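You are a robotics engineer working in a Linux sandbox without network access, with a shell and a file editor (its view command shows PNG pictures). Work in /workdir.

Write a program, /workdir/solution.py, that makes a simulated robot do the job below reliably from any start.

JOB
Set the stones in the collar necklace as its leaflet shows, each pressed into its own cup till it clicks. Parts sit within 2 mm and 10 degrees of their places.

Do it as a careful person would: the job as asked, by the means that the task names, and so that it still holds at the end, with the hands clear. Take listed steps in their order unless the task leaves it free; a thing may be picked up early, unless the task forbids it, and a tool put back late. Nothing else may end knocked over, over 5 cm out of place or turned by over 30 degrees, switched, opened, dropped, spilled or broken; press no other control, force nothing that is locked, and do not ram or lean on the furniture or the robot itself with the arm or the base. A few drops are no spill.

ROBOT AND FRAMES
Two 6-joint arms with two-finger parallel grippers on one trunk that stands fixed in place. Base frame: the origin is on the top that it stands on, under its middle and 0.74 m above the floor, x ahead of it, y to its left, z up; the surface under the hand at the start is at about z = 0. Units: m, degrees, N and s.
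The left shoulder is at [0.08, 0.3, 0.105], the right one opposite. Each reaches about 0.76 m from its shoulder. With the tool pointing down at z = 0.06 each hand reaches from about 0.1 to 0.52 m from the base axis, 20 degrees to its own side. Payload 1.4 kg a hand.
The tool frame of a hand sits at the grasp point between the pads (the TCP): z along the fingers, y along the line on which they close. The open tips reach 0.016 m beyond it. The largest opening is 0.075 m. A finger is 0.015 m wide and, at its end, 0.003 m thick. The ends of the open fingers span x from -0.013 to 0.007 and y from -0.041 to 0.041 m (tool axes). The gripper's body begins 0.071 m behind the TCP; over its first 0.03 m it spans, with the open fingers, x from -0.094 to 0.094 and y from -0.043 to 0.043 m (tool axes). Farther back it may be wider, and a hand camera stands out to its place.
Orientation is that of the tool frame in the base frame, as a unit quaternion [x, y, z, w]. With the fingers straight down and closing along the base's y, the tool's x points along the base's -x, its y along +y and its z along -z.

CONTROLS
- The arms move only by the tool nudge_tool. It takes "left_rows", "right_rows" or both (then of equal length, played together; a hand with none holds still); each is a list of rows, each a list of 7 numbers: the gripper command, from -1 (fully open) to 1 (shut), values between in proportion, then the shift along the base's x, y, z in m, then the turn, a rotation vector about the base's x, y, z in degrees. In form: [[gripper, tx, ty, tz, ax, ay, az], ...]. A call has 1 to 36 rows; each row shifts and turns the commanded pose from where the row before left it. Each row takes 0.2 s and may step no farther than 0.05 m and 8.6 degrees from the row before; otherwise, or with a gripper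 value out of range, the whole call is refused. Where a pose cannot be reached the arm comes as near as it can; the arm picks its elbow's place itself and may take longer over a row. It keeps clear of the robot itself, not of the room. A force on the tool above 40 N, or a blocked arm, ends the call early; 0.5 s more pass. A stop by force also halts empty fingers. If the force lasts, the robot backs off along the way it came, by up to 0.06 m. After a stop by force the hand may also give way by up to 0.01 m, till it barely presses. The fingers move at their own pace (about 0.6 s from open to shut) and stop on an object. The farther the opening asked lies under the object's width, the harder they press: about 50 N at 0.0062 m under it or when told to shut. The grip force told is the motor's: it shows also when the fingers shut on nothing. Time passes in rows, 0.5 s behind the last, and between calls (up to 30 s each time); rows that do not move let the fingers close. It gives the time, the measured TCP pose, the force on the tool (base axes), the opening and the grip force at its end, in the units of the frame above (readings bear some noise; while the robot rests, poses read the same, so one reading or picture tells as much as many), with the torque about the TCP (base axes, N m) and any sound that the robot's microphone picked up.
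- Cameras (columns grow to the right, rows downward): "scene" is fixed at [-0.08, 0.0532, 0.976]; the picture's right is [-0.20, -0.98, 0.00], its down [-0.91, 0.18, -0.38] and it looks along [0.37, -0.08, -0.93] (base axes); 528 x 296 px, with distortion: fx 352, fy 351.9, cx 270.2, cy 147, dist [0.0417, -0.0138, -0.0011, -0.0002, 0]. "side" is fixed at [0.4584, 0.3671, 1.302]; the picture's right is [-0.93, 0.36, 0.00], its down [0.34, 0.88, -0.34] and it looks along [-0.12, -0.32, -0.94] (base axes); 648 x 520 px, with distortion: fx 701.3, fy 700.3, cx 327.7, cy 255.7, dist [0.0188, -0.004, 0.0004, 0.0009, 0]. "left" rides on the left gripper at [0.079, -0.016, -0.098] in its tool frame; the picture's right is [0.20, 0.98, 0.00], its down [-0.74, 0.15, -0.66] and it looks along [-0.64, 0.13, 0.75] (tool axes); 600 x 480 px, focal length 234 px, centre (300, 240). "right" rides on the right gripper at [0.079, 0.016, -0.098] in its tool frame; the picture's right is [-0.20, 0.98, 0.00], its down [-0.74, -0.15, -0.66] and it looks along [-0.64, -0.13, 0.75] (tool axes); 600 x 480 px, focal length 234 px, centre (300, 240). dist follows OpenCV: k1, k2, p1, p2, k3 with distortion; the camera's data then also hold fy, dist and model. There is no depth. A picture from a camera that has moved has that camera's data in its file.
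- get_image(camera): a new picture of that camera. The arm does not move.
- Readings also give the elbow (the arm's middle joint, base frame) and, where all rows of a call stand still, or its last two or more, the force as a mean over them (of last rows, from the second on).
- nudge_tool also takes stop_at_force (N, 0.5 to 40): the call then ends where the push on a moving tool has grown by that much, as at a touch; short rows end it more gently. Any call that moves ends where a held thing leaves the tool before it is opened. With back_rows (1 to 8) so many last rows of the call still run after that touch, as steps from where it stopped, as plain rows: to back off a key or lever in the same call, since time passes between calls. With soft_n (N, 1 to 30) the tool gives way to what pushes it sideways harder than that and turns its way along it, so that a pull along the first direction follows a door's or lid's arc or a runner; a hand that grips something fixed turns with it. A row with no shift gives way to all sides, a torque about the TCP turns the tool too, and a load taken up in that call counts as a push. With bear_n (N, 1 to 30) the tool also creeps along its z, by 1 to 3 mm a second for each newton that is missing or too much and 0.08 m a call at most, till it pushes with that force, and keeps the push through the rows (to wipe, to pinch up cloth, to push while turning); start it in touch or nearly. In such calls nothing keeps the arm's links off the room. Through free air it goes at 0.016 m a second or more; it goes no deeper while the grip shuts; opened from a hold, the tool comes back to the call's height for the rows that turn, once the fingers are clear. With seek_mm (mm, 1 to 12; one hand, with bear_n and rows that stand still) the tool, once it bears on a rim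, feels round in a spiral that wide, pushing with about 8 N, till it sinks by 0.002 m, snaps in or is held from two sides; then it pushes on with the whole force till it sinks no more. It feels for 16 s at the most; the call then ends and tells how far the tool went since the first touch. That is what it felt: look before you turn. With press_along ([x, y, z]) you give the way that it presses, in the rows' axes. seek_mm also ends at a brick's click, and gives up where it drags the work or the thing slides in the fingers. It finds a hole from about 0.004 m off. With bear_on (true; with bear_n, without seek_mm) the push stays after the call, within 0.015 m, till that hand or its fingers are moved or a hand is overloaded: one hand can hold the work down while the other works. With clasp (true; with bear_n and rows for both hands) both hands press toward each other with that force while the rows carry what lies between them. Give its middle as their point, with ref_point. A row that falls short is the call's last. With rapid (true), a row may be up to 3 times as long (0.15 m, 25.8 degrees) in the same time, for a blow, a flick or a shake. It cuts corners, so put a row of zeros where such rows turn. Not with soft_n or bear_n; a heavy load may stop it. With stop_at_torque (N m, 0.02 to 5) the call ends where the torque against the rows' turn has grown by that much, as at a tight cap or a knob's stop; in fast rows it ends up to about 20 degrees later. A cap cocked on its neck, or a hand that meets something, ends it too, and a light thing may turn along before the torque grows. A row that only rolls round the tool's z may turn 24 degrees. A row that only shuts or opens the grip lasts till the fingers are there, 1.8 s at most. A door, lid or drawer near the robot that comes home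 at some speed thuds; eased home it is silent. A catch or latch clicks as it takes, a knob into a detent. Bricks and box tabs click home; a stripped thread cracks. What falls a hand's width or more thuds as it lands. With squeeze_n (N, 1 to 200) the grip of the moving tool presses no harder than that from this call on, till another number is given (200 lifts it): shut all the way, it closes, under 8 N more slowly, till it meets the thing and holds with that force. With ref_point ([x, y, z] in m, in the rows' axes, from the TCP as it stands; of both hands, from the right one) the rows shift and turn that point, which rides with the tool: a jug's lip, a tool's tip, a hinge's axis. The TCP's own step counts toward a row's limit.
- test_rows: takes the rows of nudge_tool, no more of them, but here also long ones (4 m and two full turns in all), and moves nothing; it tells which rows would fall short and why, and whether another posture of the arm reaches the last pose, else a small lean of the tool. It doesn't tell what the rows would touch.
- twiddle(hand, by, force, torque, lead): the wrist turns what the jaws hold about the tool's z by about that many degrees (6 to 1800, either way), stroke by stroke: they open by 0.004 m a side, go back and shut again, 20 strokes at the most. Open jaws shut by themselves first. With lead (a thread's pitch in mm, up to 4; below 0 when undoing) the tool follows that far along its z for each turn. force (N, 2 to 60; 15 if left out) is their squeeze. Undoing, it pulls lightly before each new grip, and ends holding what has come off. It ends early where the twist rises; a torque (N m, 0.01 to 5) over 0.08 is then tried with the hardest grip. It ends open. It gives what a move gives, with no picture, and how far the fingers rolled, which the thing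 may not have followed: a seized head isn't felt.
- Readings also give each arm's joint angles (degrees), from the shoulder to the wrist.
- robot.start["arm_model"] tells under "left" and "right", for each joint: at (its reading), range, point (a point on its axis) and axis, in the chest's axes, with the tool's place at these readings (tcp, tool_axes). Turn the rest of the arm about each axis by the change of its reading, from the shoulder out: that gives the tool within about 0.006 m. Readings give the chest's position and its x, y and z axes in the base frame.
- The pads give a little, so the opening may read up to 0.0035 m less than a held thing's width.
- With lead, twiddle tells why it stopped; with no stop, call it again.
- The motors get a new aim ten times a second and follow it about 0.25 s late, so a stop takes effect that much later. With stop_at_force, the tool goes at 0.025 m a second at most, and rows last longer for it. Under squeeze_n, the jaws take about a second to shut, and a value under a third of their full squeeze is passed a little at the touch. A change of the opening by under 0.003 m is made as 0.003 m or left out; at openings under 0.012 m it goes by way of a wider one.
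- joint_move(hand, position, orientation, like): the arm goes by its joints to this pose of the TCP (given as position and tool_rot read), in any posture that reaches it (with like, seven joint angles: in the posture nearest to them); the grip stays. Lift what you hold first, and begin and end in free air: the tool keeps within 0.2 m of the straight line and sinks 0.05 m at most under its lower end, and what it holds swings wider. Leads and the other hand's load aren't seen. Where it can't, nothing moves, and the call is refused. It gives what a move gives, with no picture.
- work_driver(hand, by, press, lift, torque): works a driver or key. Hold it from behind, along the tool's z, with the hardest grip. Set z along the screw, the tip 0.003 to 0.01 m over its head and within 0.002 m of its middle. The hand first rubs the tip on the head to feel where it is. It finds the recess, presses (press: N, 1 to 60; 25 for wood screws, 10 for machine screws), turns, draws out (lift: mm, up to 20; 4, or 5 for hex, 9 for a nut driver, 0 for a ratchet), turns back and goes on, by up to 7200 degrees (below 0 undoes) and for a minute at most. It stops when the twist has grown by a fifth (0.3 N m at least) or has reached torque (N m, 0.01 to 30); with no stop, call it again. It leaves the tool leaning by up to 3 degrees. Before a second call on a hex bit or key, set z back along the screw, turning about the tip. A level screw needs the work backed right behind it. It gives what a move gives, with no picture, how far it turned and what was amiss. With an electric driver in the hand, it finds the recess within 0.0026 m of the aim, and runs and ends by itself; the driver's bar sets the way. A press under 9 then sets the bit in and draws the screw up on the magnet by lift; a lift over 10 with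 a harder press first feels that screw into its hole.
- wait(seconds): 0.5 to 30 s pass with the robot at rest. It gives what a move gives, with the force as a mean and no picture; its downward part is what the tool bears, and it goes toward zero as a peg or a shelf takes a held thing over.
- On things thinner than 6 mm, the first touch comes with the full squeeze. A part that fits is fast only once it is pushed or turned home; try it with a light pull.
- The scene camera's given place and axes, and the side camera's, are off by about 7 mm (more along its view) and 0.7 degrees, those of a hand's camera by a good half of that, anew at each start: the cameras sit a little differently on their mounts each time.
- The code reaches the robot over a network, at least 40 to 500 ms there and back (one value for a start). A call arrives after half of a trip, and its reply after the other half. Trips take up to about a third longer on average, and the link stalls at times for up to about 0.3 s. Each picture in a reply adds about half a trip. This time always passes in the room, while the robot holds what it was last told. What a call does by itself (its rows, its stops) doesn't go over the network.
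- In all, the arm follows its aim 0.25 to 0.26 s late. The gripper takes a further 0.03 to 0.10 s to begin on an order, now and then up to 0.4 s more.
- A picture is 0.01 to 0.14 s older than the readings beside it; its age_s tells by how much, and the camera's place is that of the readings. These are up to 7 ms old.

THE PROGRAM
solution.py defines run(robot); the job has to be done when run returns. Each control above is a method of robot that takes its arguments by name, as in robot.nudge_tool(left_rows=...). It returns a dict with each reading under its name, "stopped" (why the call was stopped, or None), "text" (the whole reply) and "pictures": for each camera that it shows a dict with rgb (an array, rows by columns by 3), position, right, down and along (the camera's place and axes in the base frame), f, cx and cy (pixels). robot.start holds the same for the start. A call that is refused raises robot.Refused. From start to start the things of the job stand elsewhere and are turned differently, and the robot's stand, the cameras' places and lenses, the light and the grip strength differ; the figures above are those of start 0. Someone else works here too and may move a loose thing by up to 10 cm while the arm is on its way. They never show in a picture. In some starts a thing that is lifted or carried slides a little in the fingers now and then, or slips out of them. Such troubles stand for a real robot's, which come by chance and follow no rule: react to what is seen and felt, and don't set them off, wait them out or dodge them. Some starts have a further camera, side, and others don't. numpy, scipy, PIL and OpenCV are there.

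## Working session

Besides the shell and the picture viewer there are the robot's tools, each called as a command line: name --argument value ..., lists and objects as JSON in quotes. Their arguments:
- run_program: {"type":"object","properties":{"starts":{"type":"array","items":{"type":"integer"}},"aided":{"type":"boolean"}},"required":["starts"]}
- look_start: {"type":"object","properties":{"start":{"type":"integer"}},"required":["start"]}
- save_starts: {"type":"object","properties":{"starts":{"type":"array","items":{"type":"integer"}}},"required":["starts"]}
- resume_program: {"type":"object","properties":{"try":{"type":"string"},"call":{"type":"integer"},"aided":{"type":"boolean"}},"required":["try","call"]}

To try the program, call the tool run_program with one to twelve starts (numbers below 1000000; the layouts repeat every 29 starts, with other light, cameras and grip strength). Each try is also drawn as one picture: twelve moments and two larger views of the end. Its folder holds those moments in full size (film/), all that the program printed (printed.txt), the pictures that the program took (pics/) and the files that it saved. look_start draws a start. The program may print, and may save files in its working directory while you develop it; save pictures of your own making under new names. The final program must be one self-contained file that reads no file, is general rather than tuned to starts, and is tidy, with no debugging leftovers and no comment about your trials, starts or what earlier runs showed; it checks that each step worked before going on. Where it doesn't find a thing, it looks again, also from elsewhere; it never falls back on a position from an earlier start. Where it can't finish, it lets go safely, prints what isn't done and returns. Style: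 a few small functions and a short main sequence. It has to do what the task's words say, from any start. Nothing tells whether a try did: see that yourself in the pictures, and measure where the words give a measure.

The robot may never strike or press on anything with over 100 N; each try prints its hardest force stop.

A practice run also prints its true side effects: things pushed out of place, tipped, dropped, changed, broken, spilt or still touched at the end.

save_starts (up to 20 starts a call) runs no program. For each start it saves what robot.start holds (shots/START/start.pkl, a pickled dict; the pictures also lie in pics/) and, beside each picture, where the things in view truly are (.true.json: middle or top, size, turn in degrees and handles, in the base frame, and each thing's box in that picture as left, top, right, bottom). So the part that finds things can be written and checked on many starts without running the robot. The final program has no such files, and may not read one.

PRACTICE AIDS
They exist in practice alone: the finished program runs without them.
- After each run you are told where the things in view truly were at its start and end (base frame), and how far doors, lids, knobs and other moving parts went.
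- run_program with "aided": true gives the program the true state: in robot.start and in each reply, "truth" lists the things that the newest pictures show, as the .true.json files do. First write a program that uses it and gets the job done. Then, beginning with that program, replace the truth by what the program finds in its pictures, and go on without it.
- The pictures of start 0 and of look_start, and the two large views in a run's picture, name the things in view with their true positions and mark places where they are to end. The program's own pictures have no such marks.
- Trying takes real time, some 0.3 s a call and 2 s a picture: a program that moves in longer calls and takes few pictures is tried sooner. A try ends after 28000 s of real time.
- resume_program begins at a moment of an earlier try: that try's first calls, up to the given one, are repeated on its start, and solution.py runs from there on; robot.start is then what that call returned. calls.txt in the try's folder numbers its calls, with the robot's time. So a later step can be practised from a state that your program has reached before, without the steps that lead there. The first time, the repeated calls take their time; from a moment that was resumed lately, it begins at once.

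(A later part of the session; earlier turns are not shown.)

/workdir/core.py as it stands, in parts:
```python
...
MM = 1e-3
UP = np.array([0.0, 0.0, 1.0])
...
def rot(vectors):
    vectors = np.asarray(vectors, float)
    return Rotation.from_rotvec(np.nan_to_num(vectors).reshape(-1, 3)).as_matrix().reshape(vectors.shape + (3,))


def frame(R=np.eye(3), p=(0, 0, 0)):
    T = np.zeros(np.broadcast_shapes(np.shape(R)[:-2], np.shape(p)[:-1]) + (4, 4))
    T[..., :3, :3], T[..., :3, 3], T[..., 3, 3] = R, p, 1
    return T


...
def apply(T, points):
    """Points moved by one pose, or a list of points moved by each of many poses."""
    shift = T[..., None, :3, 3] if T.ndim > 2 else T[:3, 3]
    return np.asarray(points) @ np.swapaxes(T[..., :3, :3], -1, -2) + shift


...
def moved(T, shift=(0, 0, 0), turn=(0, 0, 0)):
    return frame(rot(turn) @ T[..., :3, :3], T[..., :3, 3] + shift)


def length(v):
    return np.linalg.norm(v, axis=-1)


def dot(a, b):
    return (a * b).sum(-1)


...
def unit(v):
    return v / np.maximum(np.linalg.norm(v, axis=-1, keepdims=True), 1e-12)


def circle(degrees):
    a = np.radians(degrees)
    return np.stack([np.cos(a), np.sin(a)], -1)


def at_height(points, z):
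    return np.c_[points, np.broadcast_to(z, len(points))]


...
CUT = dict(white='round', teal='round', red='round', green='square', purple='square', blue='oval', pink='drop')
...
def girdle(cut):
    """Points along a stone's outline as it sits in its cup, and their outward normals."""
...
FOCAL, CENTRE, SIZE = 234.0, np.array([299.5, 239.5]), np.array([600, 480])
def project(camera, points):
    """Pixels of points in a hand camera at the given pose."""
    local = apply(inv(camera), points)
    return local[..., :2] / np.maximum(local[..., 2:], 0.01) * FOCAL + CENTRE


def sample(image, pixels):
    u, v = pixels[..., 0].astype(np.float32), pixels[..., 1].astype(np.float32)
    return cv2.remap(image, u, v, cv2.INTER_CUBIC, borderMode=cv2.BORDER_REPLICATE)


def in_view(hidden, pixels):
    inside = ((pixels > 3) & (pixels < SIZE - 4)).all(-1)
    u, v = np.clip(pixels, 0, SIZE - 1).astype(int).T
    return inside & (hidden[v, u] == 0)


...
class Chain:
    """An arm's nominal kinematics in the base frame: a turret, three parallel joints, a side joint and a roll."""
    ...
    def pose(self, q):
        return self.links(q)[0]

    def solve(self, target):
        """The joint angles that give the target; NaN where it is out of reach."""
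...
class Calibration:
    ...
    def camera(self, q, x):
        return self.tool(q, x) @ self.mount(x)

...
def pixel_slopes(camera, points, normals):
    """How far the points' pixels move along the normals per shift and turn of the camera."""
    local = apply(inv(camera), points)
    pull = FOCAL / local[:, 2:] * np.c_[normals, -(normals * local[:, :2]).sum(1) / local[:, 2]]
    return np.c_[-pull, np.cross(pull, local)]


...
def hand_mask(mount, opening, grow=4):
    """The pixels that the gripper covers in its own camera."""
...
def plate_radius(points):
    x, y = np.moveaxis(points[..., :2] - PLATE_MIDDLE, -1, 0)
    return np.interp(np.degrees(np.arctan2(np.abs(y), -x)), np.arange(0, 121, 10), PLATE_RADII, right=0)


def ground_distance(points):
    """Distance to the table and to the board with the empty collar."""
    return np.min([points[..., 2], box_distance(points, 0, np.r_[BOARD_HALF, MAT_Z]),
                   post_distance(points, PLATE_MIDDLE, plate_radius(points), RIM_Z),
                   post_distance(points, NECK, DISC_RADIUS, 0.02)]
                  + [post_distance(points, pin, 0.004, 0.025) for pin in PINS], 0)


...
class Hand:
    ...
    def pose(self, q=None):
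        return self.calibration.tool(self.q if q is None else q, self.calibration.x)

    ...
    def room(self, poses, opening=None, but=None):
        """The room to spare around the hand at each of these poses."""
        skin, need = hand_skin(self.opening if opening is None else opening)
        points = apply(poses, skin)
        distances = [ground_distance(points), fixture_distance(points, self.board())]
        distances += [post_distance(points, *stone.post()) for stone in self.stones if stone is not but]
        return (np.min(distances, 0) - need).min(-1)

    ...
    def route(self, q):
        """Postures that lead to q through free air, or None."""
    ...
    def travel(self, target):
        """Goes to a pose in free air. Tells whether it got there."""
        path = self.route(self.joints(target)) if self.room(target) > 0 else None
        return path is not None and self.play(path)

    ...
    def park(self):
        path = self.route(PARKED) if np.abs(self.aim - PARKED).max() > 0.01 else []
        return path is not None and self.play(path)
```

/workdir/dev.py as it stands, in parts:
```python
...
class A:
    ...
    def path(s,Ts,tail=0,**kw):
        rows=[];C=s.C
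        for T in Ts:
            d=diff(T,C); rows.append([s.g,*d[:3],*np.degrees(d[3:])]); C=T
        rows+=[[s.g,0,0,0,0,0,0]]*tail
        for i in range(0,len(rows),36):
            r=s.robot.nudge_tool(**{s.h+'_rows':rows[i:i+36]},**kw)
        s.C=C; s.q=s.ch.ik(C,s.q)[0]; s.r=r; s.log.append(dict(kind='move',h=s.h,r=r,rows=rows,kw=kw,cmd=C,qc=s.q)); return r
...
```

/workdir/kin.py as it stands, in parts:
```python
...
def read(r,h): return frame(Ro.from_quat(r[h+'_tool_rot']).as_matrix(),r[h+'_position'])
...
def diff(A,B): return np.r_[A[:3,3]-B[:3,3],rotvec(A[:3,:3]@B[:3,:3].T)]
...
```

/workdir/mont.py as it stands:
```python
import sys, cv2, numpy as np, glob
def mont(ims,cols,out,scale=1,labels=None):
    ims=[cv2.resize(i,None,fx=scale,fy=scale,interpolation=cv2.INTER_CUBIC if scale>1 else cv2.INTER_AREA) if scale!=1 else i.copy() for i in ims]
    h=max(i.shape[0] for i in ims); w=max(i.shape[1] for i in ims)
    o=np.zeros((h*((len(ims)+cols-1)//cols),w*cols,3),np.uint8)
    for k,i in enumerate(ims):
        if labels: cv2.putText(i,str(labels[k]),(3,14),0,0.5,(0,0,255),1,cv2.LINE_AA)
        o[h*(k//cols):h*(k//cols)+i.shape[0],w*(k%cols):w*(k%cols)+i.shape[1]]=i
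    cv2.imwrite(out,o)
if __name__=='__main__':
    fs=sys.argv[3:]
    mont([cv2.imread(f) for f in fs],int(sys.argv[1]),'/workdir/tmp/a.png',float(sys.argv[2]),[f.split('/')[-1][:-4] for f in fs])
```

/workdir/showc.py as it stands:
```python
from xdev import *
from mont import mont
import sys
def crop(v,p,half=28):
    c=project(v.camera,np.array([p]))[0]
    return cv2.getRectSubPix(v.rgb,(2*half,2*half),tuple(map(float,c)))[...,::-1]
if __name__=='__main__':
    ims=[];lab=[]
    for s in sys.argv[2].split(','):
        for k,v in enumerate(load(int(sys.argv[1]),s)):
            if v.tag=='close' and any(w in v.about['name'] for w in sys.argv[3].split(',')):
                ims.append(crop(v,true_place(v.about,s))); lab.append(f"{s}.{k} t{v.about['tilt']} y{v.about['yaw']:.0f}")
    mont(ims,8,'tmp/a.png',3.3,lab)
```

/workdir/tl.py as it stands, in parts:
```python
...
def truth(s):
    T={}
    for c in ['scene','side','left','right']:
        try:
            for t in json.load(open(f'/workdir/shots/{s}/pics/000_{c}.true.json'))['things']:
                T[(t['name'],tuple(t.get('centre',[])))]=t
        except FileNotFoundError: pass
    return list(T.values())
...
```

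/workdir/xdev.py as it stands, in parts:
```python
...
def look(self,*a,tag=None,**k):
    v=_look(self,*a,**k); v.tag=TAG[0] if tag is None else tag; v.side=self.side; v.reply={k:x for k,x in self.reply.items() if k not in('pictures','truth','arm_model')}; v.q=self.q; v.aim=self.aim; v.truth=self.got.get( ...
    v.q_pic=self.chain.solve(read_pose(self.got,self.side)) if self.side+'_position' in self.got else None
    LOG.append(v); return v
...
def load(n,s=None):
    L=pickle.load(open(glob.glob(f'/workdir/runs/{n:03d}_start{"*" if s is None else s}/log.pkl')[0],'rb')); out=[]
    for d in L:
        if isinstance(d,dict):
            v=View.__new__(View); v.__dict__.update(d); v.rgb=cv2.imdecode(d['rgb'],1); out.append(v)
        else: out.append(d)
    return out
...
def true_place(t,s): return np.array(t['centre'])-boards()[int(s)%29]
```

View /workdir/tmp/b.png

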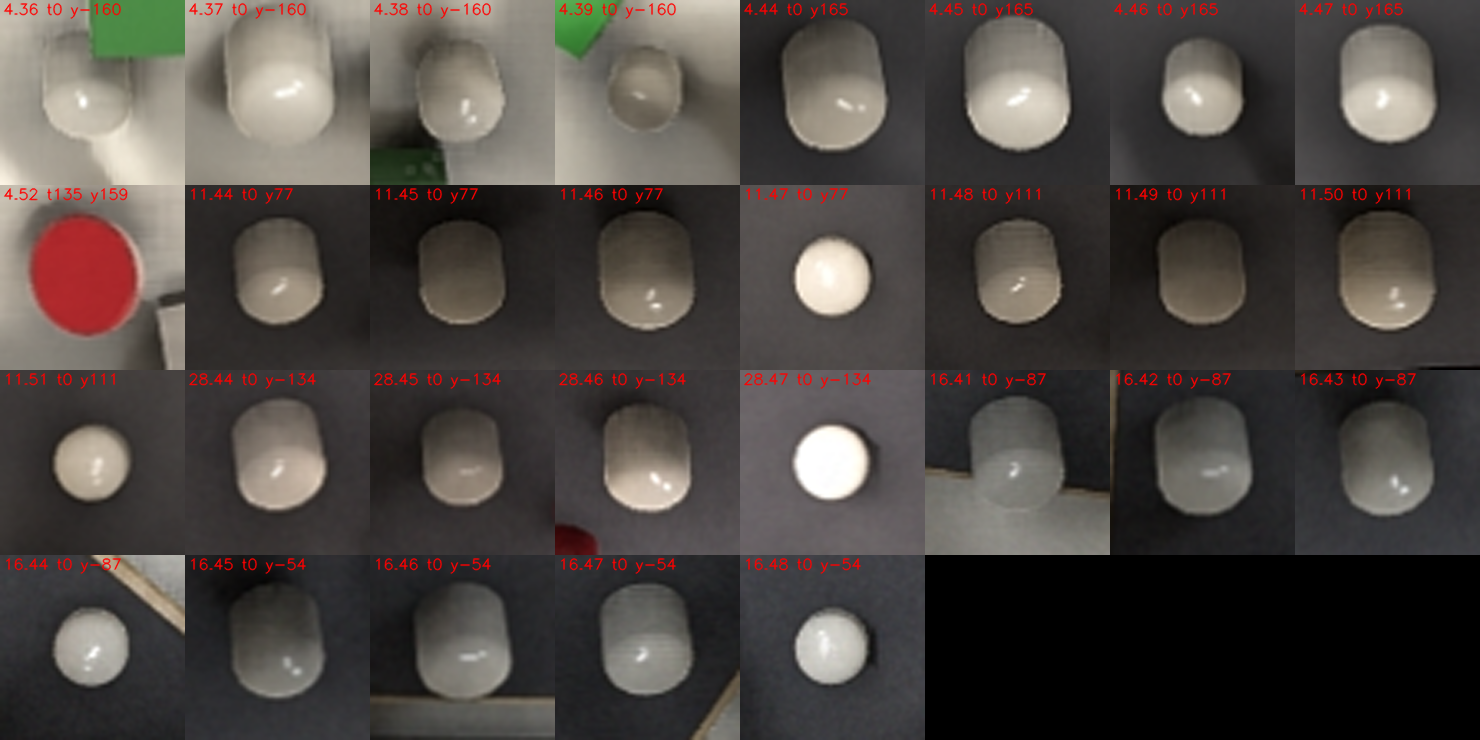

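View /workdir/tmp/a.png

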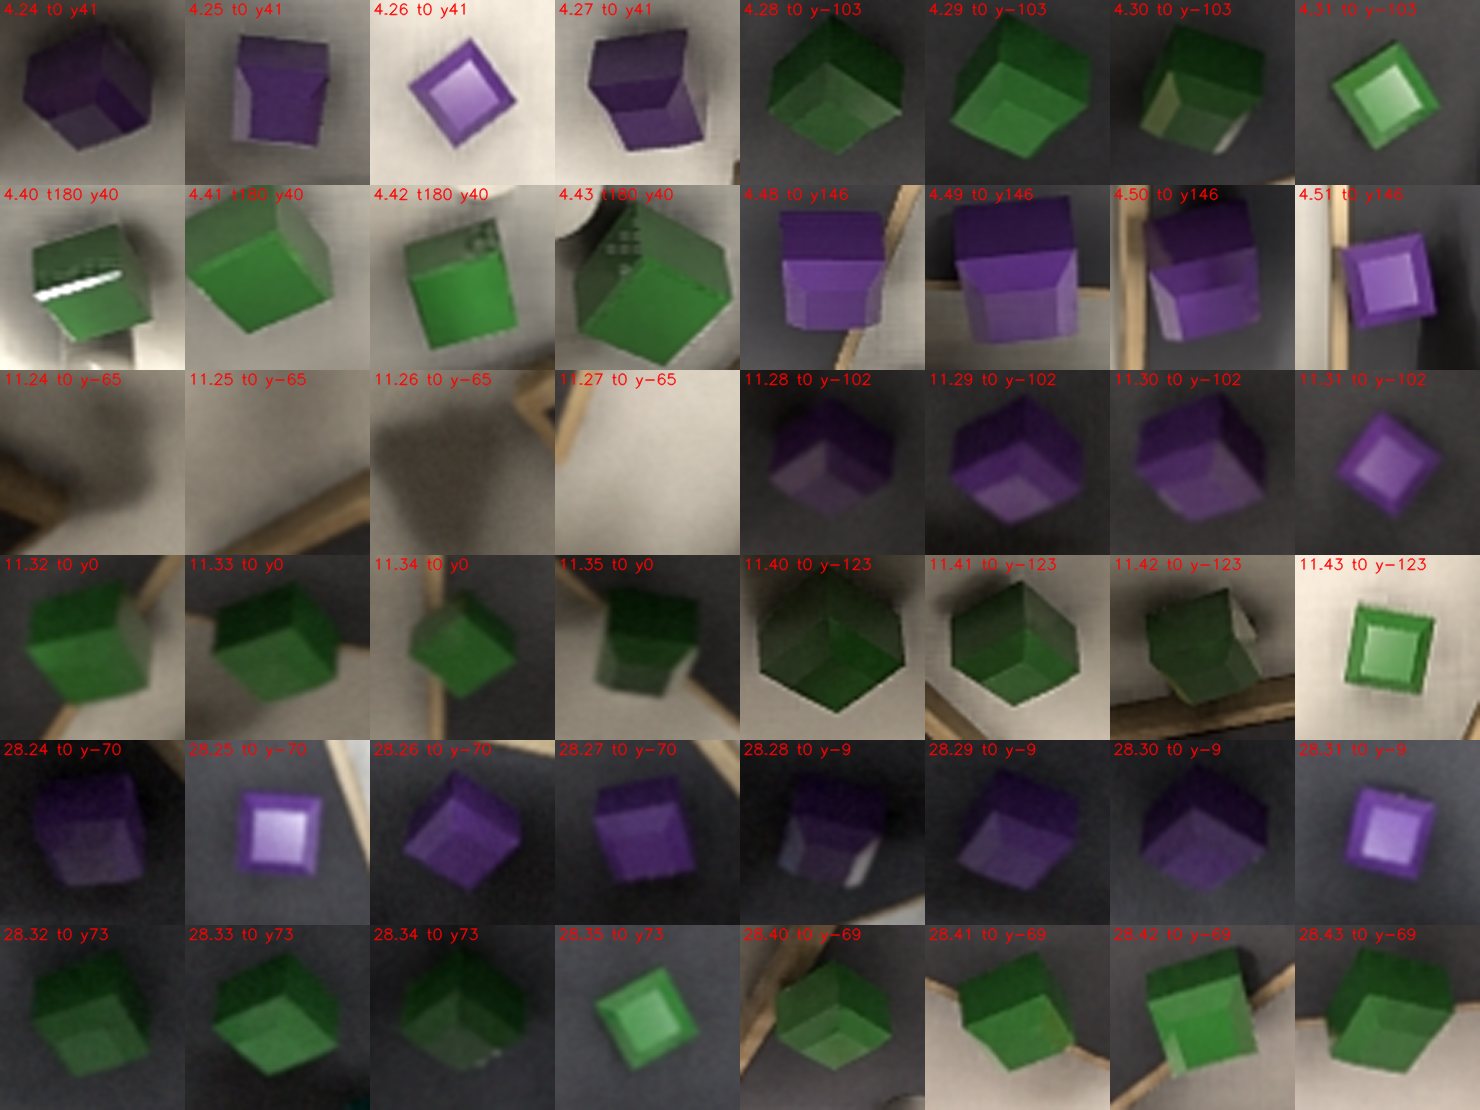

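```bash
cd /workdir
python - <<'EOF'
from xdev import *
import matplotlib
EOF
python - <<'EOF'
from xdev import *
# colour statistics of stones: chromaticity after white balance
from collections import defaultdict
C=defaultdict(list)
for s in (4,11,28,16):
    for v in load(13,s):
        f=v.rgb.reshape(-1,3)[::7].astype(float); br=f[(f.sum(1)>np.percentile(f.sum(1),60))&(f.max(1)<250)]
        w=np.median(br/br.mean(1,keepdims=True),0)
        for t in v.truth:
            if 'stone' not in t['name']: continue
            p=true_place(t,s); px=project(v.camera,p[None]); 
            if not in_view(hand_mask(v.mount,v.opening),px)[0]: continue
            c=np.median(cv2.getRectSubPix(v.rgb,(5,5),tuple(map(float,px[0]))).reshape(-1,3),0)/w
            C[t['name']].append(np.r_[c,w])
        p=np.array([[-0.06,0.0,0.0135],[0.05,0.0,0.018],[-0.12,0.12,0.01],[-0.138,0,0.01],[-0.2,0,0]]); px=project(v.camera,p); ok=in_view(hand_mask(v.mount,v.opening),px)
        for k,n in enumerate(['gold','wood','mat','border','table']):
            if ok[k]: C[n].append(np.r_[np.median(cv2.getRectSubPix(v.rgb,(3,3),tuple(map(float,px[k]))).reshape(-1,3),0)/w,w])
np.set_printoptions(precision=2)
for n,c in sorted(C.items()):
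    c=np.array(c); l=np.log(c[:,:3]+12); a=(l[:,0]-l[:,2])/np.sqrt(2); b=(2*l[:,1]-l[:,0]-l[:,2])/np.sqrt(6)
    hue=np.degrees(np.arctan2(b,a)); m=np.degrees(np.arctan2(np.median(b),np.median(a))); hue=(hue-m+180)%360-180+m
    print(f'{n:22s}',len(c),'hue',np.percentile(hue,[3,20,50,80,97]).round(),'sat',np.percentile(np.hypot(a,b),[3,20,50,80,97]),'lum',np.percentile(c[:,:3].mean(1),[3,50,97]).round())
print(np.percentile(np.array(C['table'])[:,3:],[0,50,100],0))
EOF
```

```text
blue oval stone        54 hue [-172. -168. -164. -162. -158.] sat [0.35 0.45 0.66 0.82 0.97] lum [ 36.  70. 177.]
border                 64 hue [  5.   9.  11.  21. 186.] sat [0.01 0.04 0.16 0.2  0.26] lum [ 89. 188. 248.]
gold                   72 hue [13. 14. 16. 19. 56.] sat [0.11 0.27 0.34 0.39 0.71] lum [ 51. 146. 236.]
green square stone     147 hue [ 82.  88.  91.  93. 105.] sat [0.14 0.39 0.53 0.59 0.63] lum [ 31.  67. 128.]
mat                    64 hue [-166. -161. -153. -141.  -42.] sat [0.02 0.04 0.06 0.07 0.23] lum [ 24.  77. 109.]
pink drop stone        56 hue [-68. -63. -57. -51. -44.] sat [0.24 0.32 0.36 0.39 0.43] lum [ 61. 126. 194.]
purple square stone    139 hue [-128. -120. -117. -115. -113.] sat [0.27 0.4  0.57 0.62 0.68] lum [ 39.  85. 168.]
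red round stone        148 hue [-81. -36. -35. -33. -29.] sat [0.31 0.5  0.76 0.87 0.96] lum [ 41.  74. 182.]
table                  54 hue [-243. -180. -173. -162.    3.] sat [0.   0.01 0.03 0.05 0.15] lum [163. 225. 257.]
teal round stone       227 hue [150. 151. 152. 154. 164.] sat [0.25 0.44 0.72 0.88 0.99] lum [ 47.  87. 210.]
white round stone      141 hue [-160.  -19.   13.  172.  190.] sat [0.   0.01 0.02 0.04 0.11] lum [100. 160. 254.]
wood                   70 hue [ 4.  6.  8. 10. 14.] sat [0.27 0.33 0.36 0.39 0.42] lum [ 59. 151. 200.]
[[0.98 1.   0.71]
 [1.06 1.01 0.94]
 [1.25 1.04 1.02]]Traceback (most recent call last):
  File "<stdin>", line 2, in <module>
ModuleNotFoundError: No module named 'matplotlib'
```

```bash
cd /workdir && cat > stones.py <<'EOF'
from core import *

# ---------------------------------------------------------------- stones

HUE = dict(red=-35, pink=-57, purple=-117, blue=-164, teal=152, green=91)
# Rings from base to crown: share of the girdle's size, height in mm.
PROFILE = dict(round=[(1, 0), (1, 11), (0.85, 13), (0.55, 14.4), (0.2, 15)],
               oval=[(1, 0), (1, 11), (0.85, 13), (0.55, 14.4), (0.2, 15)],
               drop=[(1, 0), (1, 11), (0.85, 13), (0.55, 14.4), (0.2, 15)],
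               square=[(1, 0), (1, 9), (0.65, 14.4)])
SPINS = dict(round=[0], square=[15, 45, 75], oval=range(0, 180, 30), drop=range(0, 360, 30))
COMPASS = circle(np.arange(0, 360, 10))


def ring(cut):
    if cut == 'square':
        return 12.02 * MM * circle([0, 90, 180, 270])
    if cut == 'drop':
        return np.r_[9.5 * MM * circle(np.linspace(60, 300, 21)), [[DROP_TIP, 0]]]
    return girdle(cut)[0]

DROP_TIP = 19 * MM
DROP_MIDDLE = 0 * MM

def shape(cut):
    """A stone's corners; the origin lies on its base, where the cup's middle is."""
    middle = np.array([DROP_MIDDLE * (cut == 'drop'), 0])
    return np.vstack([at_height(middle + share * (ring(cut) - middle), z * MM) for share, z in PROFILE[cut]])


SHAPE = {cut: shape(cut) for cut in PROFILE}
MIDDLE = {cut: np.array([3 * MM * (cut == 'drop'), 0, 7 * MM]) for cut in PROFILE}


def tints(rgb):
    """Log brightness, and two colour axes with the picture's cast taken out."""
    r, g, b = cv2.split(np.log(cv2.GaussianBlur(rgb.astype(np.float32), (0, 0), 0.6) + 12))
    tint = cv2.merge([(r - b) * 0.707, (2 * g - r - b) * 0.408])
    some = tint[::6, ::6].reshape(-1, 2)
    some = some[some[:, 0] < np.percentile(some[:, 0], 30) + 0.15]
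    return np.log(cv2.GaussianBlur(rgb.mean(2, dtype=np.float32), (0, 0), 0.6) + 12), tint - np.median(some, 0)


def outlines(cut, poses, camera, count=44):
    """Points evenly spaced along the outline that each pose would show, and their outward image normals."""
    corners = apply(poses, SHAPE[cut])
    pixels = project(camera, corners)
    order = np.argmax(pixels @ COMPASS.T, 1)[:, np.r_[:len(COMPASS), 0]]
    each = np.arange(len(poses))[:, None]
    corners, sides = corners[each, order], np.diff(pixels[each, order], axis=1)
    ends = np.cumsum(length(sides), 1)
    along = (np.arange(count) + 0.5) / count * ends[:, -1:]
    k = (ends[:, None] < along[..., None]).sum(2)
    back = (ends[each, k] - along) / length(sides[each, k])
    points = corners[each, k + 1] + back[..., None] * (corners[each, k] - corners[each, k + 1])
    return points, unit(sides[each, k])[..., ::-1] * [1, -1]


def unhidden(view, points):
    """Which points neither the hand nor the board and collar hide."""
    sight = unit(view.camera[:3, 3] - points)
    clear = [ground_distance(points + t * MM * sight) > -0.3 * MM for t in (1.5, 4, 8, 14)]
    return np.all(clear, 0) & in_view(view.hidden, project(view.camera, points))


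def layers(view, colour):
    """Brightness, and how much each pixel has of the colour."""
    tint = view.tint @ circle(HUE[colour]) if colour in HUE else -length(view.tint)
    return cv2.merge([view.light, tint.astype(np.float32)])


def edginess(fall, colour):
    """How much a fall in the layers looks like the stone's outline, from 0 to 1."""
    light, tint = np.abs(fall[..., 0]), np.maximum(fall[..., 1], 0)
    if colour in HUE:
        return 0.4 * light / (light + 0.15) + 0.6 * tint / (tint + 0.1)
    return (light + tint) / (light + tint + 0.07)


def seek_outline(image, colour, pixels, normals, reach):
    """How far along each normal the outline lies, and how plain it is."""
    t = np.arange(-reach - 1.25, reach + 1.26, 0.5)
    line = pixels[..., None, :] + t[:, None] * normals[..., None, :]
    beside = normals[..., None, ::-1] * [1, -1]
    profile = sum(sample(image, (line + k * beside).reshape(-1, len(t), 2)) for k in (-1, 0, 1)) / 3
    strength, t = edginess(profile[:, :-3] - profile[:, 3:], colour), t[:-3] + 0.75
    peak = (strength[:, 1:-1] >= strength[:, :-2]) & (strength[:, 1:-1] >= strength[:, 2:])
    k, i = np.argmax(peak * strength[:, 1:-1] * (1 - 0.3 * (t[1:-1] / reach) ** 2), 1) + 1, np.arange(len(peak))
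    a, b, c = strength[i, k - 1], strength[i, k], strength[i, k + 1]
    offset = t[k] + 0.5 * np.clip(0.5 * (a - c) / np.minimum(a - 2 * b + c, -1e-6), -0.5, 0.5)
    return offset.reshape(pixels.shape[:-1]), (b * peak[i, k - 1]).reshape(pixels.shape[:-1])


def align(colour, poses, views, spread):
    """Draws each pose onto the outlines in the views. Gives the poses and how well each then fits."""
    cut, images = CUT[colour], [layers(view, colour) for view in views]
    weight = np.diag(1 / np.r_[spread, [0.6] * 2 * len(views)] ** 2)
    x, middles = np.zeros((len(poses), len(weight))), apply(poses, [MIDDLE[cut]])[:, 0]
    for reach in (4, 3, 3, 2, 2, 1.5, 1.5, 1.5):
        now = frame(rot(x[:, 3:6]) @ poses[:, :3, :3], middles + x[:, :3]) @ frame(p=-MIDDLE[cut])
        found = []
        for k, (view, image) in enumerate(zip(views, images)):
            points, normals = outlines(cut, now, view.camera)
            shift = slice(6 + 2 * k, 8 + 2 * k)
            offset, strength = seek_outline(image, colour, project(view.camera, points) + x[:, None, shift], normals, reach)
            J = np.zeros(offset.shape + (len(weight),))
            J[..., :3] = -pixel_slopes(view.camera, points, normals)[..., :3] @ view.camera[:3, :3].T
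            J[..., 3:6], J[..., shift] = np.cross(points - (middles + x[:, :3])[:, None], J[..., :3]), normals
            found.append((offset, strength, unhidden(view, points), J))
        offset, strength, seen, J = (np.concatenate(part, 1) for part in zip(*found))
        fit = seen * strength / (1 + (offset / max(reach / 2.5, 0.7)) ** 2)
        JW = np.swapaxes(J, 1, 2) * fit[:, None] * 3
        x += np.linalg.solve(JW @ J + weight, JW @ offset[..., None] - weight @ x[..., None])[..., 0]
    align.last = (offset, strength, seen, x)
    return now, (fit.sum(1) - 0.15 * dot(x @ weight, x)) / (seen.sum(1) + 10)
EOF
python - <<'EOF'
import re
s=open('core.py').read()
s=s.replace('''    inside = ((pixels > 3) & (pixels < SIZE - 4)).all(-1)
    u, v = np.clip(pixels, 0, SIZE - 1).astype(int).T
''','''    inside = ((pixels > 3) & (pixels < SIZE - 4)).all(-1)
    u, v = np.moveaxis(np.clip(pixels, 0, SIZE - 1).astype(int), -1, 0)
''')
s=s.replace('''    pull = FOCAL / local[:, 2:] * np.c_[normals, -(normals * local[:, :2]).sum(1) / local[:, 2]]
    return np.c_[-pull, np.cross(pull, local)]''','''    depth = local[..., 2:]
    pull = FOCAL / depth * np.concatenate([normals, -dot(normals, local[..., :2])[..., None] / depth], -1)
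    return np.concatenate([-pull, np.cross(pull, local)], -1)''')
open('core.py','w').write(s)
EOF
cat > fitdev.py <<'EOF'
from xdev import *
import stones
from stones import *
from mont import mont
def prep(v):
    if not hasattr(v,'light'): v.light,v.tint=tints(v.rgb); v.hidden=hand_mask(v.mount,v.opening)
    return v
def groups(run,starts):
    G=[]
    for s in starts:
        for v in load(run,s):
            if v.tag!='close': continue
            now=[t for t in v.truth if t['name']==v.about['name'] and length(np.array(t['centre'])-v.about['centre'])<0.003]
            if not now: continue
            if G and G[-1]['s']==s and G[-1]['t']==v.about: G[-1]['views'].append(v)
            else: G.append(dict(s=s,t=v.about,views=[v],colour=v.about['name'].split()[0],p=true_place(v.about,s)))
    return G
def overlay(v,cut,pose,half=30,z=3):
    c=project(v.camera,apply(pose,[MIDDLE[cut]]))[0]
    im=cv2.resize(cv2.getRectSubPix(v.rgb,(2*half,2*half),tuple(map(float,c)))[...,::-1],None,fx=z,fy=z,interpolation=cv2.INTER_CUBIC)
    im=np.clip(im*min(3,230/np.percentile(im,97)),0,255).astype(np.uint8).copy()
    pts,n=outlines(cut,pose[None],v.camera); px=(project(v.camera,pts[0])-c)*z+half*z-0.5
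    for p,ok in zip(px,unhidden(v,pts[0])): cv2.circle(im,tuple((p*16).astype(int).tolist()),14,(0,255,255) if ok else (0,0,255),-1,cv2.LINE_AA,4)
    return im
EOF
cat > tmp/fs.py <<'EOF'
import sys; sys.path.insert(0,'/workdir')
from fitdev import *
G=[g for g in groups(13,(4,11,28,16)) if g['t']['tilt'] in (0,180)]
ims=[];lab=[]
for g in G:
    cut=CUT[g['colour']]; V=[prep(v) for v in g['views']]
    yaws=np.arange(0,360,10.) if cut!='round' else np.zeros(1)
    R=rot(np.radians(yaws)[:,None]*UP)@rot([np.radians(g['t']['tilt']),0,0])
    c=np.array([4.7*MM*(cut=='drop'),0,7.4*MM])
    P=frame(R,g['p'])@frame(p=-c)
    P,sc=align(g['colour'],P,V,np.r_[2*MM,2*MM,1*MM,.02,.02,.2]); k=np.argmax(sc); g['pose']=P[k]
    print(g['s'],g['colour'],g['t']['tilt'],g['t']['yaw'],round(np.degrees(np.arctan2(P[k,1,0],P[k,0,0]))),(apply(P[k],c)-g['p'])*1000,P[k,2,3].round(4),sc[k].round(2),align.last[3][k,6:])
    if cut in('drop','oval') or len(ims)%3==0 and len(ims)<30: ims+=[overlay(v,cut,P[k]) for v in V]
pickle.dump([g['pose'] for g in G],open('tmp/poses.pkl','wb'))
mont(ims,8,'tmp/a.png')
EOF
time python tmp/fs.py
```

```text
4 blue 0 -88.0 174 [ 0.8 -0.4 -1. ] -0.0004 0.36 [-0.2  0.1 -0.4  0.4 -0.2  0.5  0.2 -0.1]
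4 purple 0 41.0 41 [ 0.5 -0.5  0.8] 0.0004 0.35 [ 0.1  0.3 -0.4  0.7  0.9  0.4  0.4  0.1]
4 green 0 -103.0 77 [0.6 0.2 1.4] 0.011 0.43 [ 0.1  0.2  0.1 -0.2  0.1  0.1  0.2  0.4]
4 white 0 -160.0 -1 [-0.4  0.6 -0.2] 0.0004 0.5 [-0.7  0.6 -0.2 -0.7 -1.3  0.9  0.4 -0.5]
4 green 180 40.0 40 [ 0.3  0.3 -0.7] 0.0137 0.38 [ 0.5  0.5  0.3 -0.7 -0.2  0.2  0.2 -0. ]
4 white 0 165.0 -1 [-0.2  0.4  0.5] 0.0111 0.78 [-0.3 -0.1 -0.3 -0.   0.6  0.1  0.3 -0.3]
4 purple 0 146.0 55 [-0.   0.4  1. ] 0.0106 0.4 [-0.2 -0.2 -0.4  0.5  0.  -0.5  0.2  0.6]
11 blue 180 43.0 137 [ 1.6 -0.1 -0.8] 0.0146 0.3 [-0.2 -0.8 -0.2 -0.4  0.4  0.2 -0.7  0.8]
11 purple 0 -102.0 78 [ 0.2 -0.4  1.4] 0.011 0.42 [ 0.1 -0.2  0.5  0.7 -0.3 -0.2 -0.1  0.4]
11 green 0 0.0 1 [0.3 0.1 1.3] 0.0109 0.27 [-0.4  0.6  0.4 -0.1  0.4  0.4  0.1 -0.2]
11 pink 180 163.0 73 [ 0.4  0.6 -0.5] 0.015 0.37 [-0.3 -0.6  0.5  0.6 -0.5  0.1  0.6  0.1]
11 green 0 -123.0 57 [0.4 0.3 1. ] 0.0006 0.36 [ 0.4 -0.2  0.   0.2  0.4  0.8 -0.4  0.7]
11 white 0 77.0 -1 [0.1 0.  0.4] 0.011 0.81 [ 0.2 -0.  -0.1  0.2 -0.   0.  -0.3 -0. ]
11 white 0 111.0 0 [0.  0.  0.3] 0.0109 0.82 [ 0.3 -0.1 -0.   0.1 -0.  -0.1  0.   0.1]
28 purple 0 -70.0 21 [-0.1 -0.2  2.2] 0.0118 0.38 [ 0.4 -0.6  0.3  0.6  0.4  0.7 -0.9  0.1]
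28 purple 0 -9.0 80 [ 0.1 -0.3  1.5] 0.0111 0.37 [ 0.1 -0.1  0.4  0.3  0.  -0.1  0.2 -0.1]
28 green 0 73.0 -108 [ 0.  -0.2  1.5] 0.0111 0.41 [-0.1  0.2  0.2  0.5  0.2 -0.6  0.1  0.6]
28 pink 0 129.0 -142 [ 0.4 -0.5  0.1] 0.0006 0.34 [-0.3 -0.4 -0.2  0.3  0.3  0.5  0.2  0.1]
28 green 0 -69.0 20 [ 0.3 -0.2  0.8] 0.0104 0.39 [ 0.6  0.4  0.4 -0.  -0.3  0.1 -0.2  0.1]
28 white 0 -134.0 -3 [-0.   0.3  0.6] 0.0112 0.78 [ 0.3 -0.3 -0.3 -0.1 -0.  -0.   0.1  0.2]
16 purple 0 -65.0 24 [ 0.4  0.2 -1.3] -0.0017 0.49 [-0. -0.]
16 green 0 128.0 38 [0.1 0.  1.3] 0.0109 0.45 [ 0.   0.1  0.2  0.3 -0.1 -0.2  0.6  0.5]
16 purple 0 -47.0 44 [ 0.1 -0.2  1.1] 0.0107 0.44 [ 0.1  0.   0.1 -0.  -0.1  0.4  0.6  0.3]
16 pink 0 -166.0 -76 [0.6 0.4 0.2] 0.0007 0.4 [ 0.   0.3 -0.3  0.8  0.4 -0.1  0.5 -0.2]
16 green 0 -158.0 111 [ 0.9 -0.4  1.2] 0.0008 0.38 [ 0.1  0.3  0.2  0.6 -1.5  0.2  0.7  0. ]
16 white 0 -87.0 3 [0.  0.2 0.5] 0.0111 0.74 [-0.  -0.5 -0.1 -0.  -0.3  0.3 -0.1 -0.3]
16 white 0 -54.0 3 [-0.1  0.3  0.4] 0.011 0.75 [-0.2 -0.3 -0.2  0.2 -0.1 -0.3 -0.   0.2]
real	0m7.425s
user	0m7.051s
sys	0m0.515s
```

View /workdir/tmp/a.png

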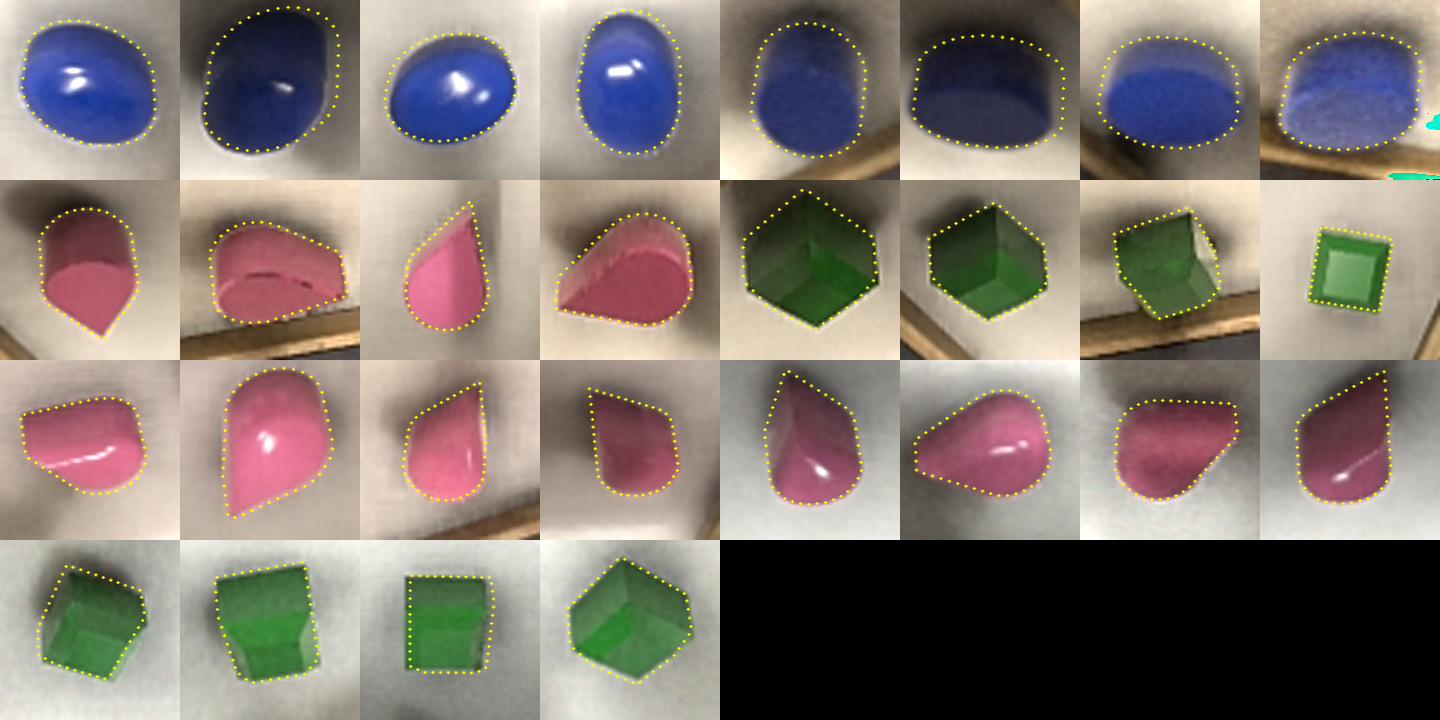

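```bash
cd /workdir && python - <<'EOF'
s=open('stones.py').read()
s=s.replace('''    return np.log(cv2.GaussianBlur(rgb.mean(2, dtype=np.float32), (0, 0), 0.6) + 12), tint - np.median(some, 0)''','''    return cv2.GaussianBlur(rgb.mean(2, dtype=np.float32), (0, 0), 0.5), tint - np.median(some, 0)''')
s=s.replace('''def edginess(fall, colour):
    """How much a fall in the layers looks like the stone's outline, from 0 to 1."""
    light, tint = np.abs(fall[..., 0]), np.maximum(fall[..., 1], 0)
    if colour in HUE:
        return 0.4 * light / (light + 0.15) + 0.6 * tint / (tint + 0.1)''','''def edginess(fall, level, colour):
    """How much a fall in the layers looks like the stone's outline, from 0 to 1."""
    light, tint = np.abs(fall[..., 0]) / (level + 20), np.maximum(fall[..., 1], 0)
    if colour in HUE:
        return 0.5 * light / (light + 0.15) + 0.5 * tint / (tint + 0.07)''')
s=s.replace("edginess(profile[:, :-3] - profile[:, 3:], colour), t[:-3] + 0.75","edginess(profile[:, :-3] - profile[:, 3:], profile[..., :1].mean(1), colour), t[:-3] + 0.75")
s+='''

def ground_height(points):
    on_board = (np.abs(points[..., :2]) < BOARD_HALF).all(-1)
    return np.max([on_board * MAT_Z, (length(points[..., :2] - PLATE_MIDDLE) < plate_radius(points)) * PLATE_Z,
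                   (length(points[..., :2] - NECK) < DISC_RADIUS) * RIM_Z], 0)


def attitudes(cut):
    """Orientations that cover all the ways in which a stone can lie."""
    found = []
    for tilt in np.linspace(0, 180, 9):
        flat = tilt in (0, 180)
        for spin in [0] if flat else SPINS[cut]:
            for yaw in range(0, dict(round=1, square=90, oval=180, drop=360)[cut] if flat else 360, 18):
                found.append([yaw, tilt, spin])
    return Rotation.from_euler('ZYZ', found, degrees=True).as_matrix()


def edge_maps(view, colour, centre, half):
    """For each compass direction, how much like the outline the surroundings of each pixel look."""
    image = layers(view, colour)
    grid = np.stack(np.meshgrid(*[np.arange(-half, half + 1)] * 2), -1) + centre
    level, maps = cv2.blur(sample(image, grid)[..., 0], (7, 7)), []
    for normal in COMPASS[::2]:
        fall = sample(image, grid - 0.75 * normal) - sample(image, grid + 0.75 * normal)
        along = sample(image, grid - 0.75 * normal[::-1] * [1, -1]) - sample(image, grid + 0.75 * normal[::-1] * [1, -1])
        strength = edginess(fall, level, colour) - 0.5 * edginess(np.abs(along), level, colour)
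        maps.append(cv2.GaussianBlur(cv2.dilate(strength.astype(np.float32), np.ones((3, 3))), (0, 0), 0.8))
    return np.array(maps)


def likely_poses(colour, place, views, count=16):
    """The poses near a place whose outlines best meet the edges in the views."""
    cut, half = CUT[colour], 70
    poses = frame(attitudes(cut), place * [1, 1, 0]) @ frame(p=-MIDDLE[cut])
    heights = ground_height(place + at_height(0.016 * COMPASS, 0))
    poses[:, 2, 3] += heights.min() - apply(poses, SHAPE[cut])[..., 2].min(1)
    steps = np.arange(-4.5, 4.6, 1.5) * MM
    shifts = np.stack(np.meshgrid(steps, steps, np.arange(0, np.ptp(heights) + MM, 2.5 * MM)), -1).reshape(-1, 3)
    score = np.zeros((len(poses), len(shifts)))
    for view in views:
        centre = project(view.camera, place)
        maps = edge_maps(view, colour, centre, half)
        points, normals = outlines(cut, poses, view.camera, 28)
        way = np.rint(np.degrees(np.arctan2(normals[..., 1], normals[..., 0])) / 20).astype(int) % len(maps)
        u, v = np.moveaxis(np.rint(project(view.camera, points) - centre).astype(int) + half, -1, 0)
        du, dv = np.rint(project(view.camera, place + shifts) - centre).astype(int).T
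        index = np.ravel_multi_index((way, v, u), maps.shape, 'clip')
        for k, step in enumerate(dv * maps.shape[2] + du):
            score[:, k] += maps.take(index + step, mode='clip').mean(1)
    tilts = np.rint(np.degrees(np.arccos(np.clip(poses[:, 2, 2], -1, 1))))
    rank = np.argsort(-score.max(1))
    best = np.unique(np.r_[rank[:count], rank[np.unique(tilts[rank], return_index=True)[1]]])
    return moved(poses[best], shifts[score[best].argmax(1)])


def fit_stone(colour, place, views):
    """The pose in which a stone rests near a place, and how well the views bear it out."""
    poses, scores = align(colour, likely_poses(colour, place, views), views, np.r_[[2 * MM] * 2, MM, [0.2] * 3])
    corners = apply(poses, SHAPE[CUT[colour]])
    skin = np.concatenate([corners, (corners + corners[:, ::-1]) / 2], 1)
    scores -= 0.02 * np.maximum(np.abs(ground_distance(skin).min(1)) / MM - 0.7, 0)
    fit_stone.last = poses, scores
    return poses[scores.argmax()], scores.max()
'''
open('stones.py','w').write(s)
EOF
cat > tmp/fg.py <<'EOF'
import sys; sys.path.insert(0,'/workdir')
from fitdev import *
G=groups(int(sys.argv[1]),[int(s) for s in sys.argv[2].split(',')]); nv=int(sys.argv[3])
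ims=[];rng=np.random.default_rng(0)
for g in G:
    cut=CUT[g['colour']]; V=[prep(v) for v in g['views']][:nv]; t0=time.time()
    P,sc=fit_stone(g['colour'],g['p']+np.r_[rng.uniform(-3,3,2),0]*MM,V); g['pose']=P
    A,S=fit_stone.last; other=np.degrees(np.arccos(np.clip(A[:,:3,2]@P[:3,2],-1,1)))>25
    tilt=np.degrees(np.arccos(P[2,2])); c=np.array([4.7*MM*(cut=='drop'),0,7.4*MM])
    bad=abs(tilt-g['t']['tilt'])>12
    print(g['s'],g['colour'],len(V),g['t']['tilt'],round(tilt),'yaw',g['t']['yaw'],round(np.degrees(np.arctan2(P[1,0],P[0,0]))),(apply(P,c)-g['p'])*1000,sc.round(2),'next',S[other].max().round(2),f'{time.time()-t0:.1f}s','BAD'*int(bad))
    if bad or g['t']['tilt']>0: ims+=[overlay(v,cut,P) for v in V]
pickle.dump([g['pose'] for g in G],open(f'tmp/poses{sys.argv[1]}.pkl','wb'))
mont(ims[:48],8,'tmp/a.png')
EOF
python tmp/fg.py 13 4,11,28,16 4
```

```text
4 blue 4 0 10 yaw -88.0 3 [ 0.5 -0.4 -0.6] 0.45 next 0.39 0.5s 
4 purple 4 0 11 yaw 41.0 -49 [ 0.6 -0.6  1.3] 0.46 next 0.4 0.3s 
4 green 4 0 2 yaw -103.0 -103 [0.4 0.2 1.6] 0.47 next 0.4 0.3s 
4 pink 4 90 88 yaw 92.0 96 [ 0.2 -0.1  0.5] 0.47 next 0.44 0.6s 
4 white 4 0 3 yaw -160.0 -6 [-0.4  0.6 -0.3] 0.52 next 0.42 0.3s 
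4 green 4 180 178 yaw 40.0 -140 [ 0.3  0.3 -0.5] 0.42 next 0.36 0.3s 
4 white 4 0 1 yaw 165.0 -1 [-0.   0.3  0.2] 0.8 next 0.71 0.3s 
4 purple 4 0 180 yaw 146.0 -124 [-0.4  0.4 -2.3] 0.44 next 0.43 0.3s BAD
4 red 1 135 40 yaw 159.0 144 [-1.6 -1.   0.9] 0.52 next 0.49 0.1s BAD
11 blue 4 180 177 yaw 43.0 -44 [ 2.1  0.2 -0.8] 0.35 next 0.34 0.5s 
11 purple 4 0 2 yaw -102.0 78 [ 0.2 -0.4  1.3] 0.44 next 0.37 0.3s 
11 green 4 0 178 yaw 0.0 90 [ 0.2  0.1 -2.8] 0.34 next 0.33 0.3s BAD
11 pink 4 180 174 yaw 163.0 73 [ 0.7  0.4 -0.5] 0.41 next 0.38 0.6s 
11 green 4 0 7 yaw -123.0 57 [0.4 0.4 1. ] 0.45 next 0.39 0.3s 
11 white 4 0 2 yaw 77.0 0 [0.2 0.1 0.2] 0.78 next 0.66 0.3s 
11 white 4 0 2 yaw 111.0 -106 [0.1 0.  0.3] 0.8 next 0.7 0.3s 
28 blue 4 145 139 yaw -103.0 -11 [ 0.8 -0.9 -0.4] 0.42 next 0.36 0.5s 
28 purple 4 0 178 yaw -70.0 -71 [-0.9 -0.5 -0.6] 0.41 next 0.4 0.3s BAD
28 purple 4 0 4 yaw -9.0 80 [ 0.2 -0.3  1.4] 0.4 next 0.38 0.3s 
28 green 4 0 3 yaw 73.0 -17 [ 0.1 -0.2  1.3] 0.44 next 0.38 0.3s 
28 pink 4 0 3 yaw 129.0 -142 [ 0.4 -0.4  0.1] 0.4 next 0.36 0.6s 
28 green 4 0 5 yaw -69.0 110 [0.3 0.1 1. ] 0.45 next 0.42 0.3s 
28 white 4 0 1 yaw -134.0 -2 [0.1 0.3 0.4] 0.8 next 0.71 0.4s 
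16 purple 1 0 4 yaw -65.0 24 [ 0.4  0.1 -0.2] 0.56 next 0.45 0.1s 
16 blue 4 33 25 yaw -46.0 -129 [ 0.3  0.4 -2.9] 0.61 next 0.56 0.5s 
16 green 4 0 1 yaw 128.0 38 [ 0.1 -0.   1.2] 0.47 next 0.43 0.3s 
16 purple 4 0 1 yaw -47.0 44 [ 0.2 -0.1  1. ] 0.46 next 0.39 0.4s 
16 pink 4 0 3 yaw -166.0 -75 [0.7 0.5 0.2] 0.45 next 0.4 0.6s 
16 green 4 0 178 yaw -158.0 -158 [ 0.7  0.3 -2.5] 0.46 next 0.43 0.3s BAD
16 white 4 0 1 yaw -87.0 4 [0.1 0.2 0.3] 0.75 next 0.68 0.4s 
16 white 4 0 2 yaw -54.0 -94 [-0.   0.3  0.4] 0.76 next 0.67 0.4s 
```

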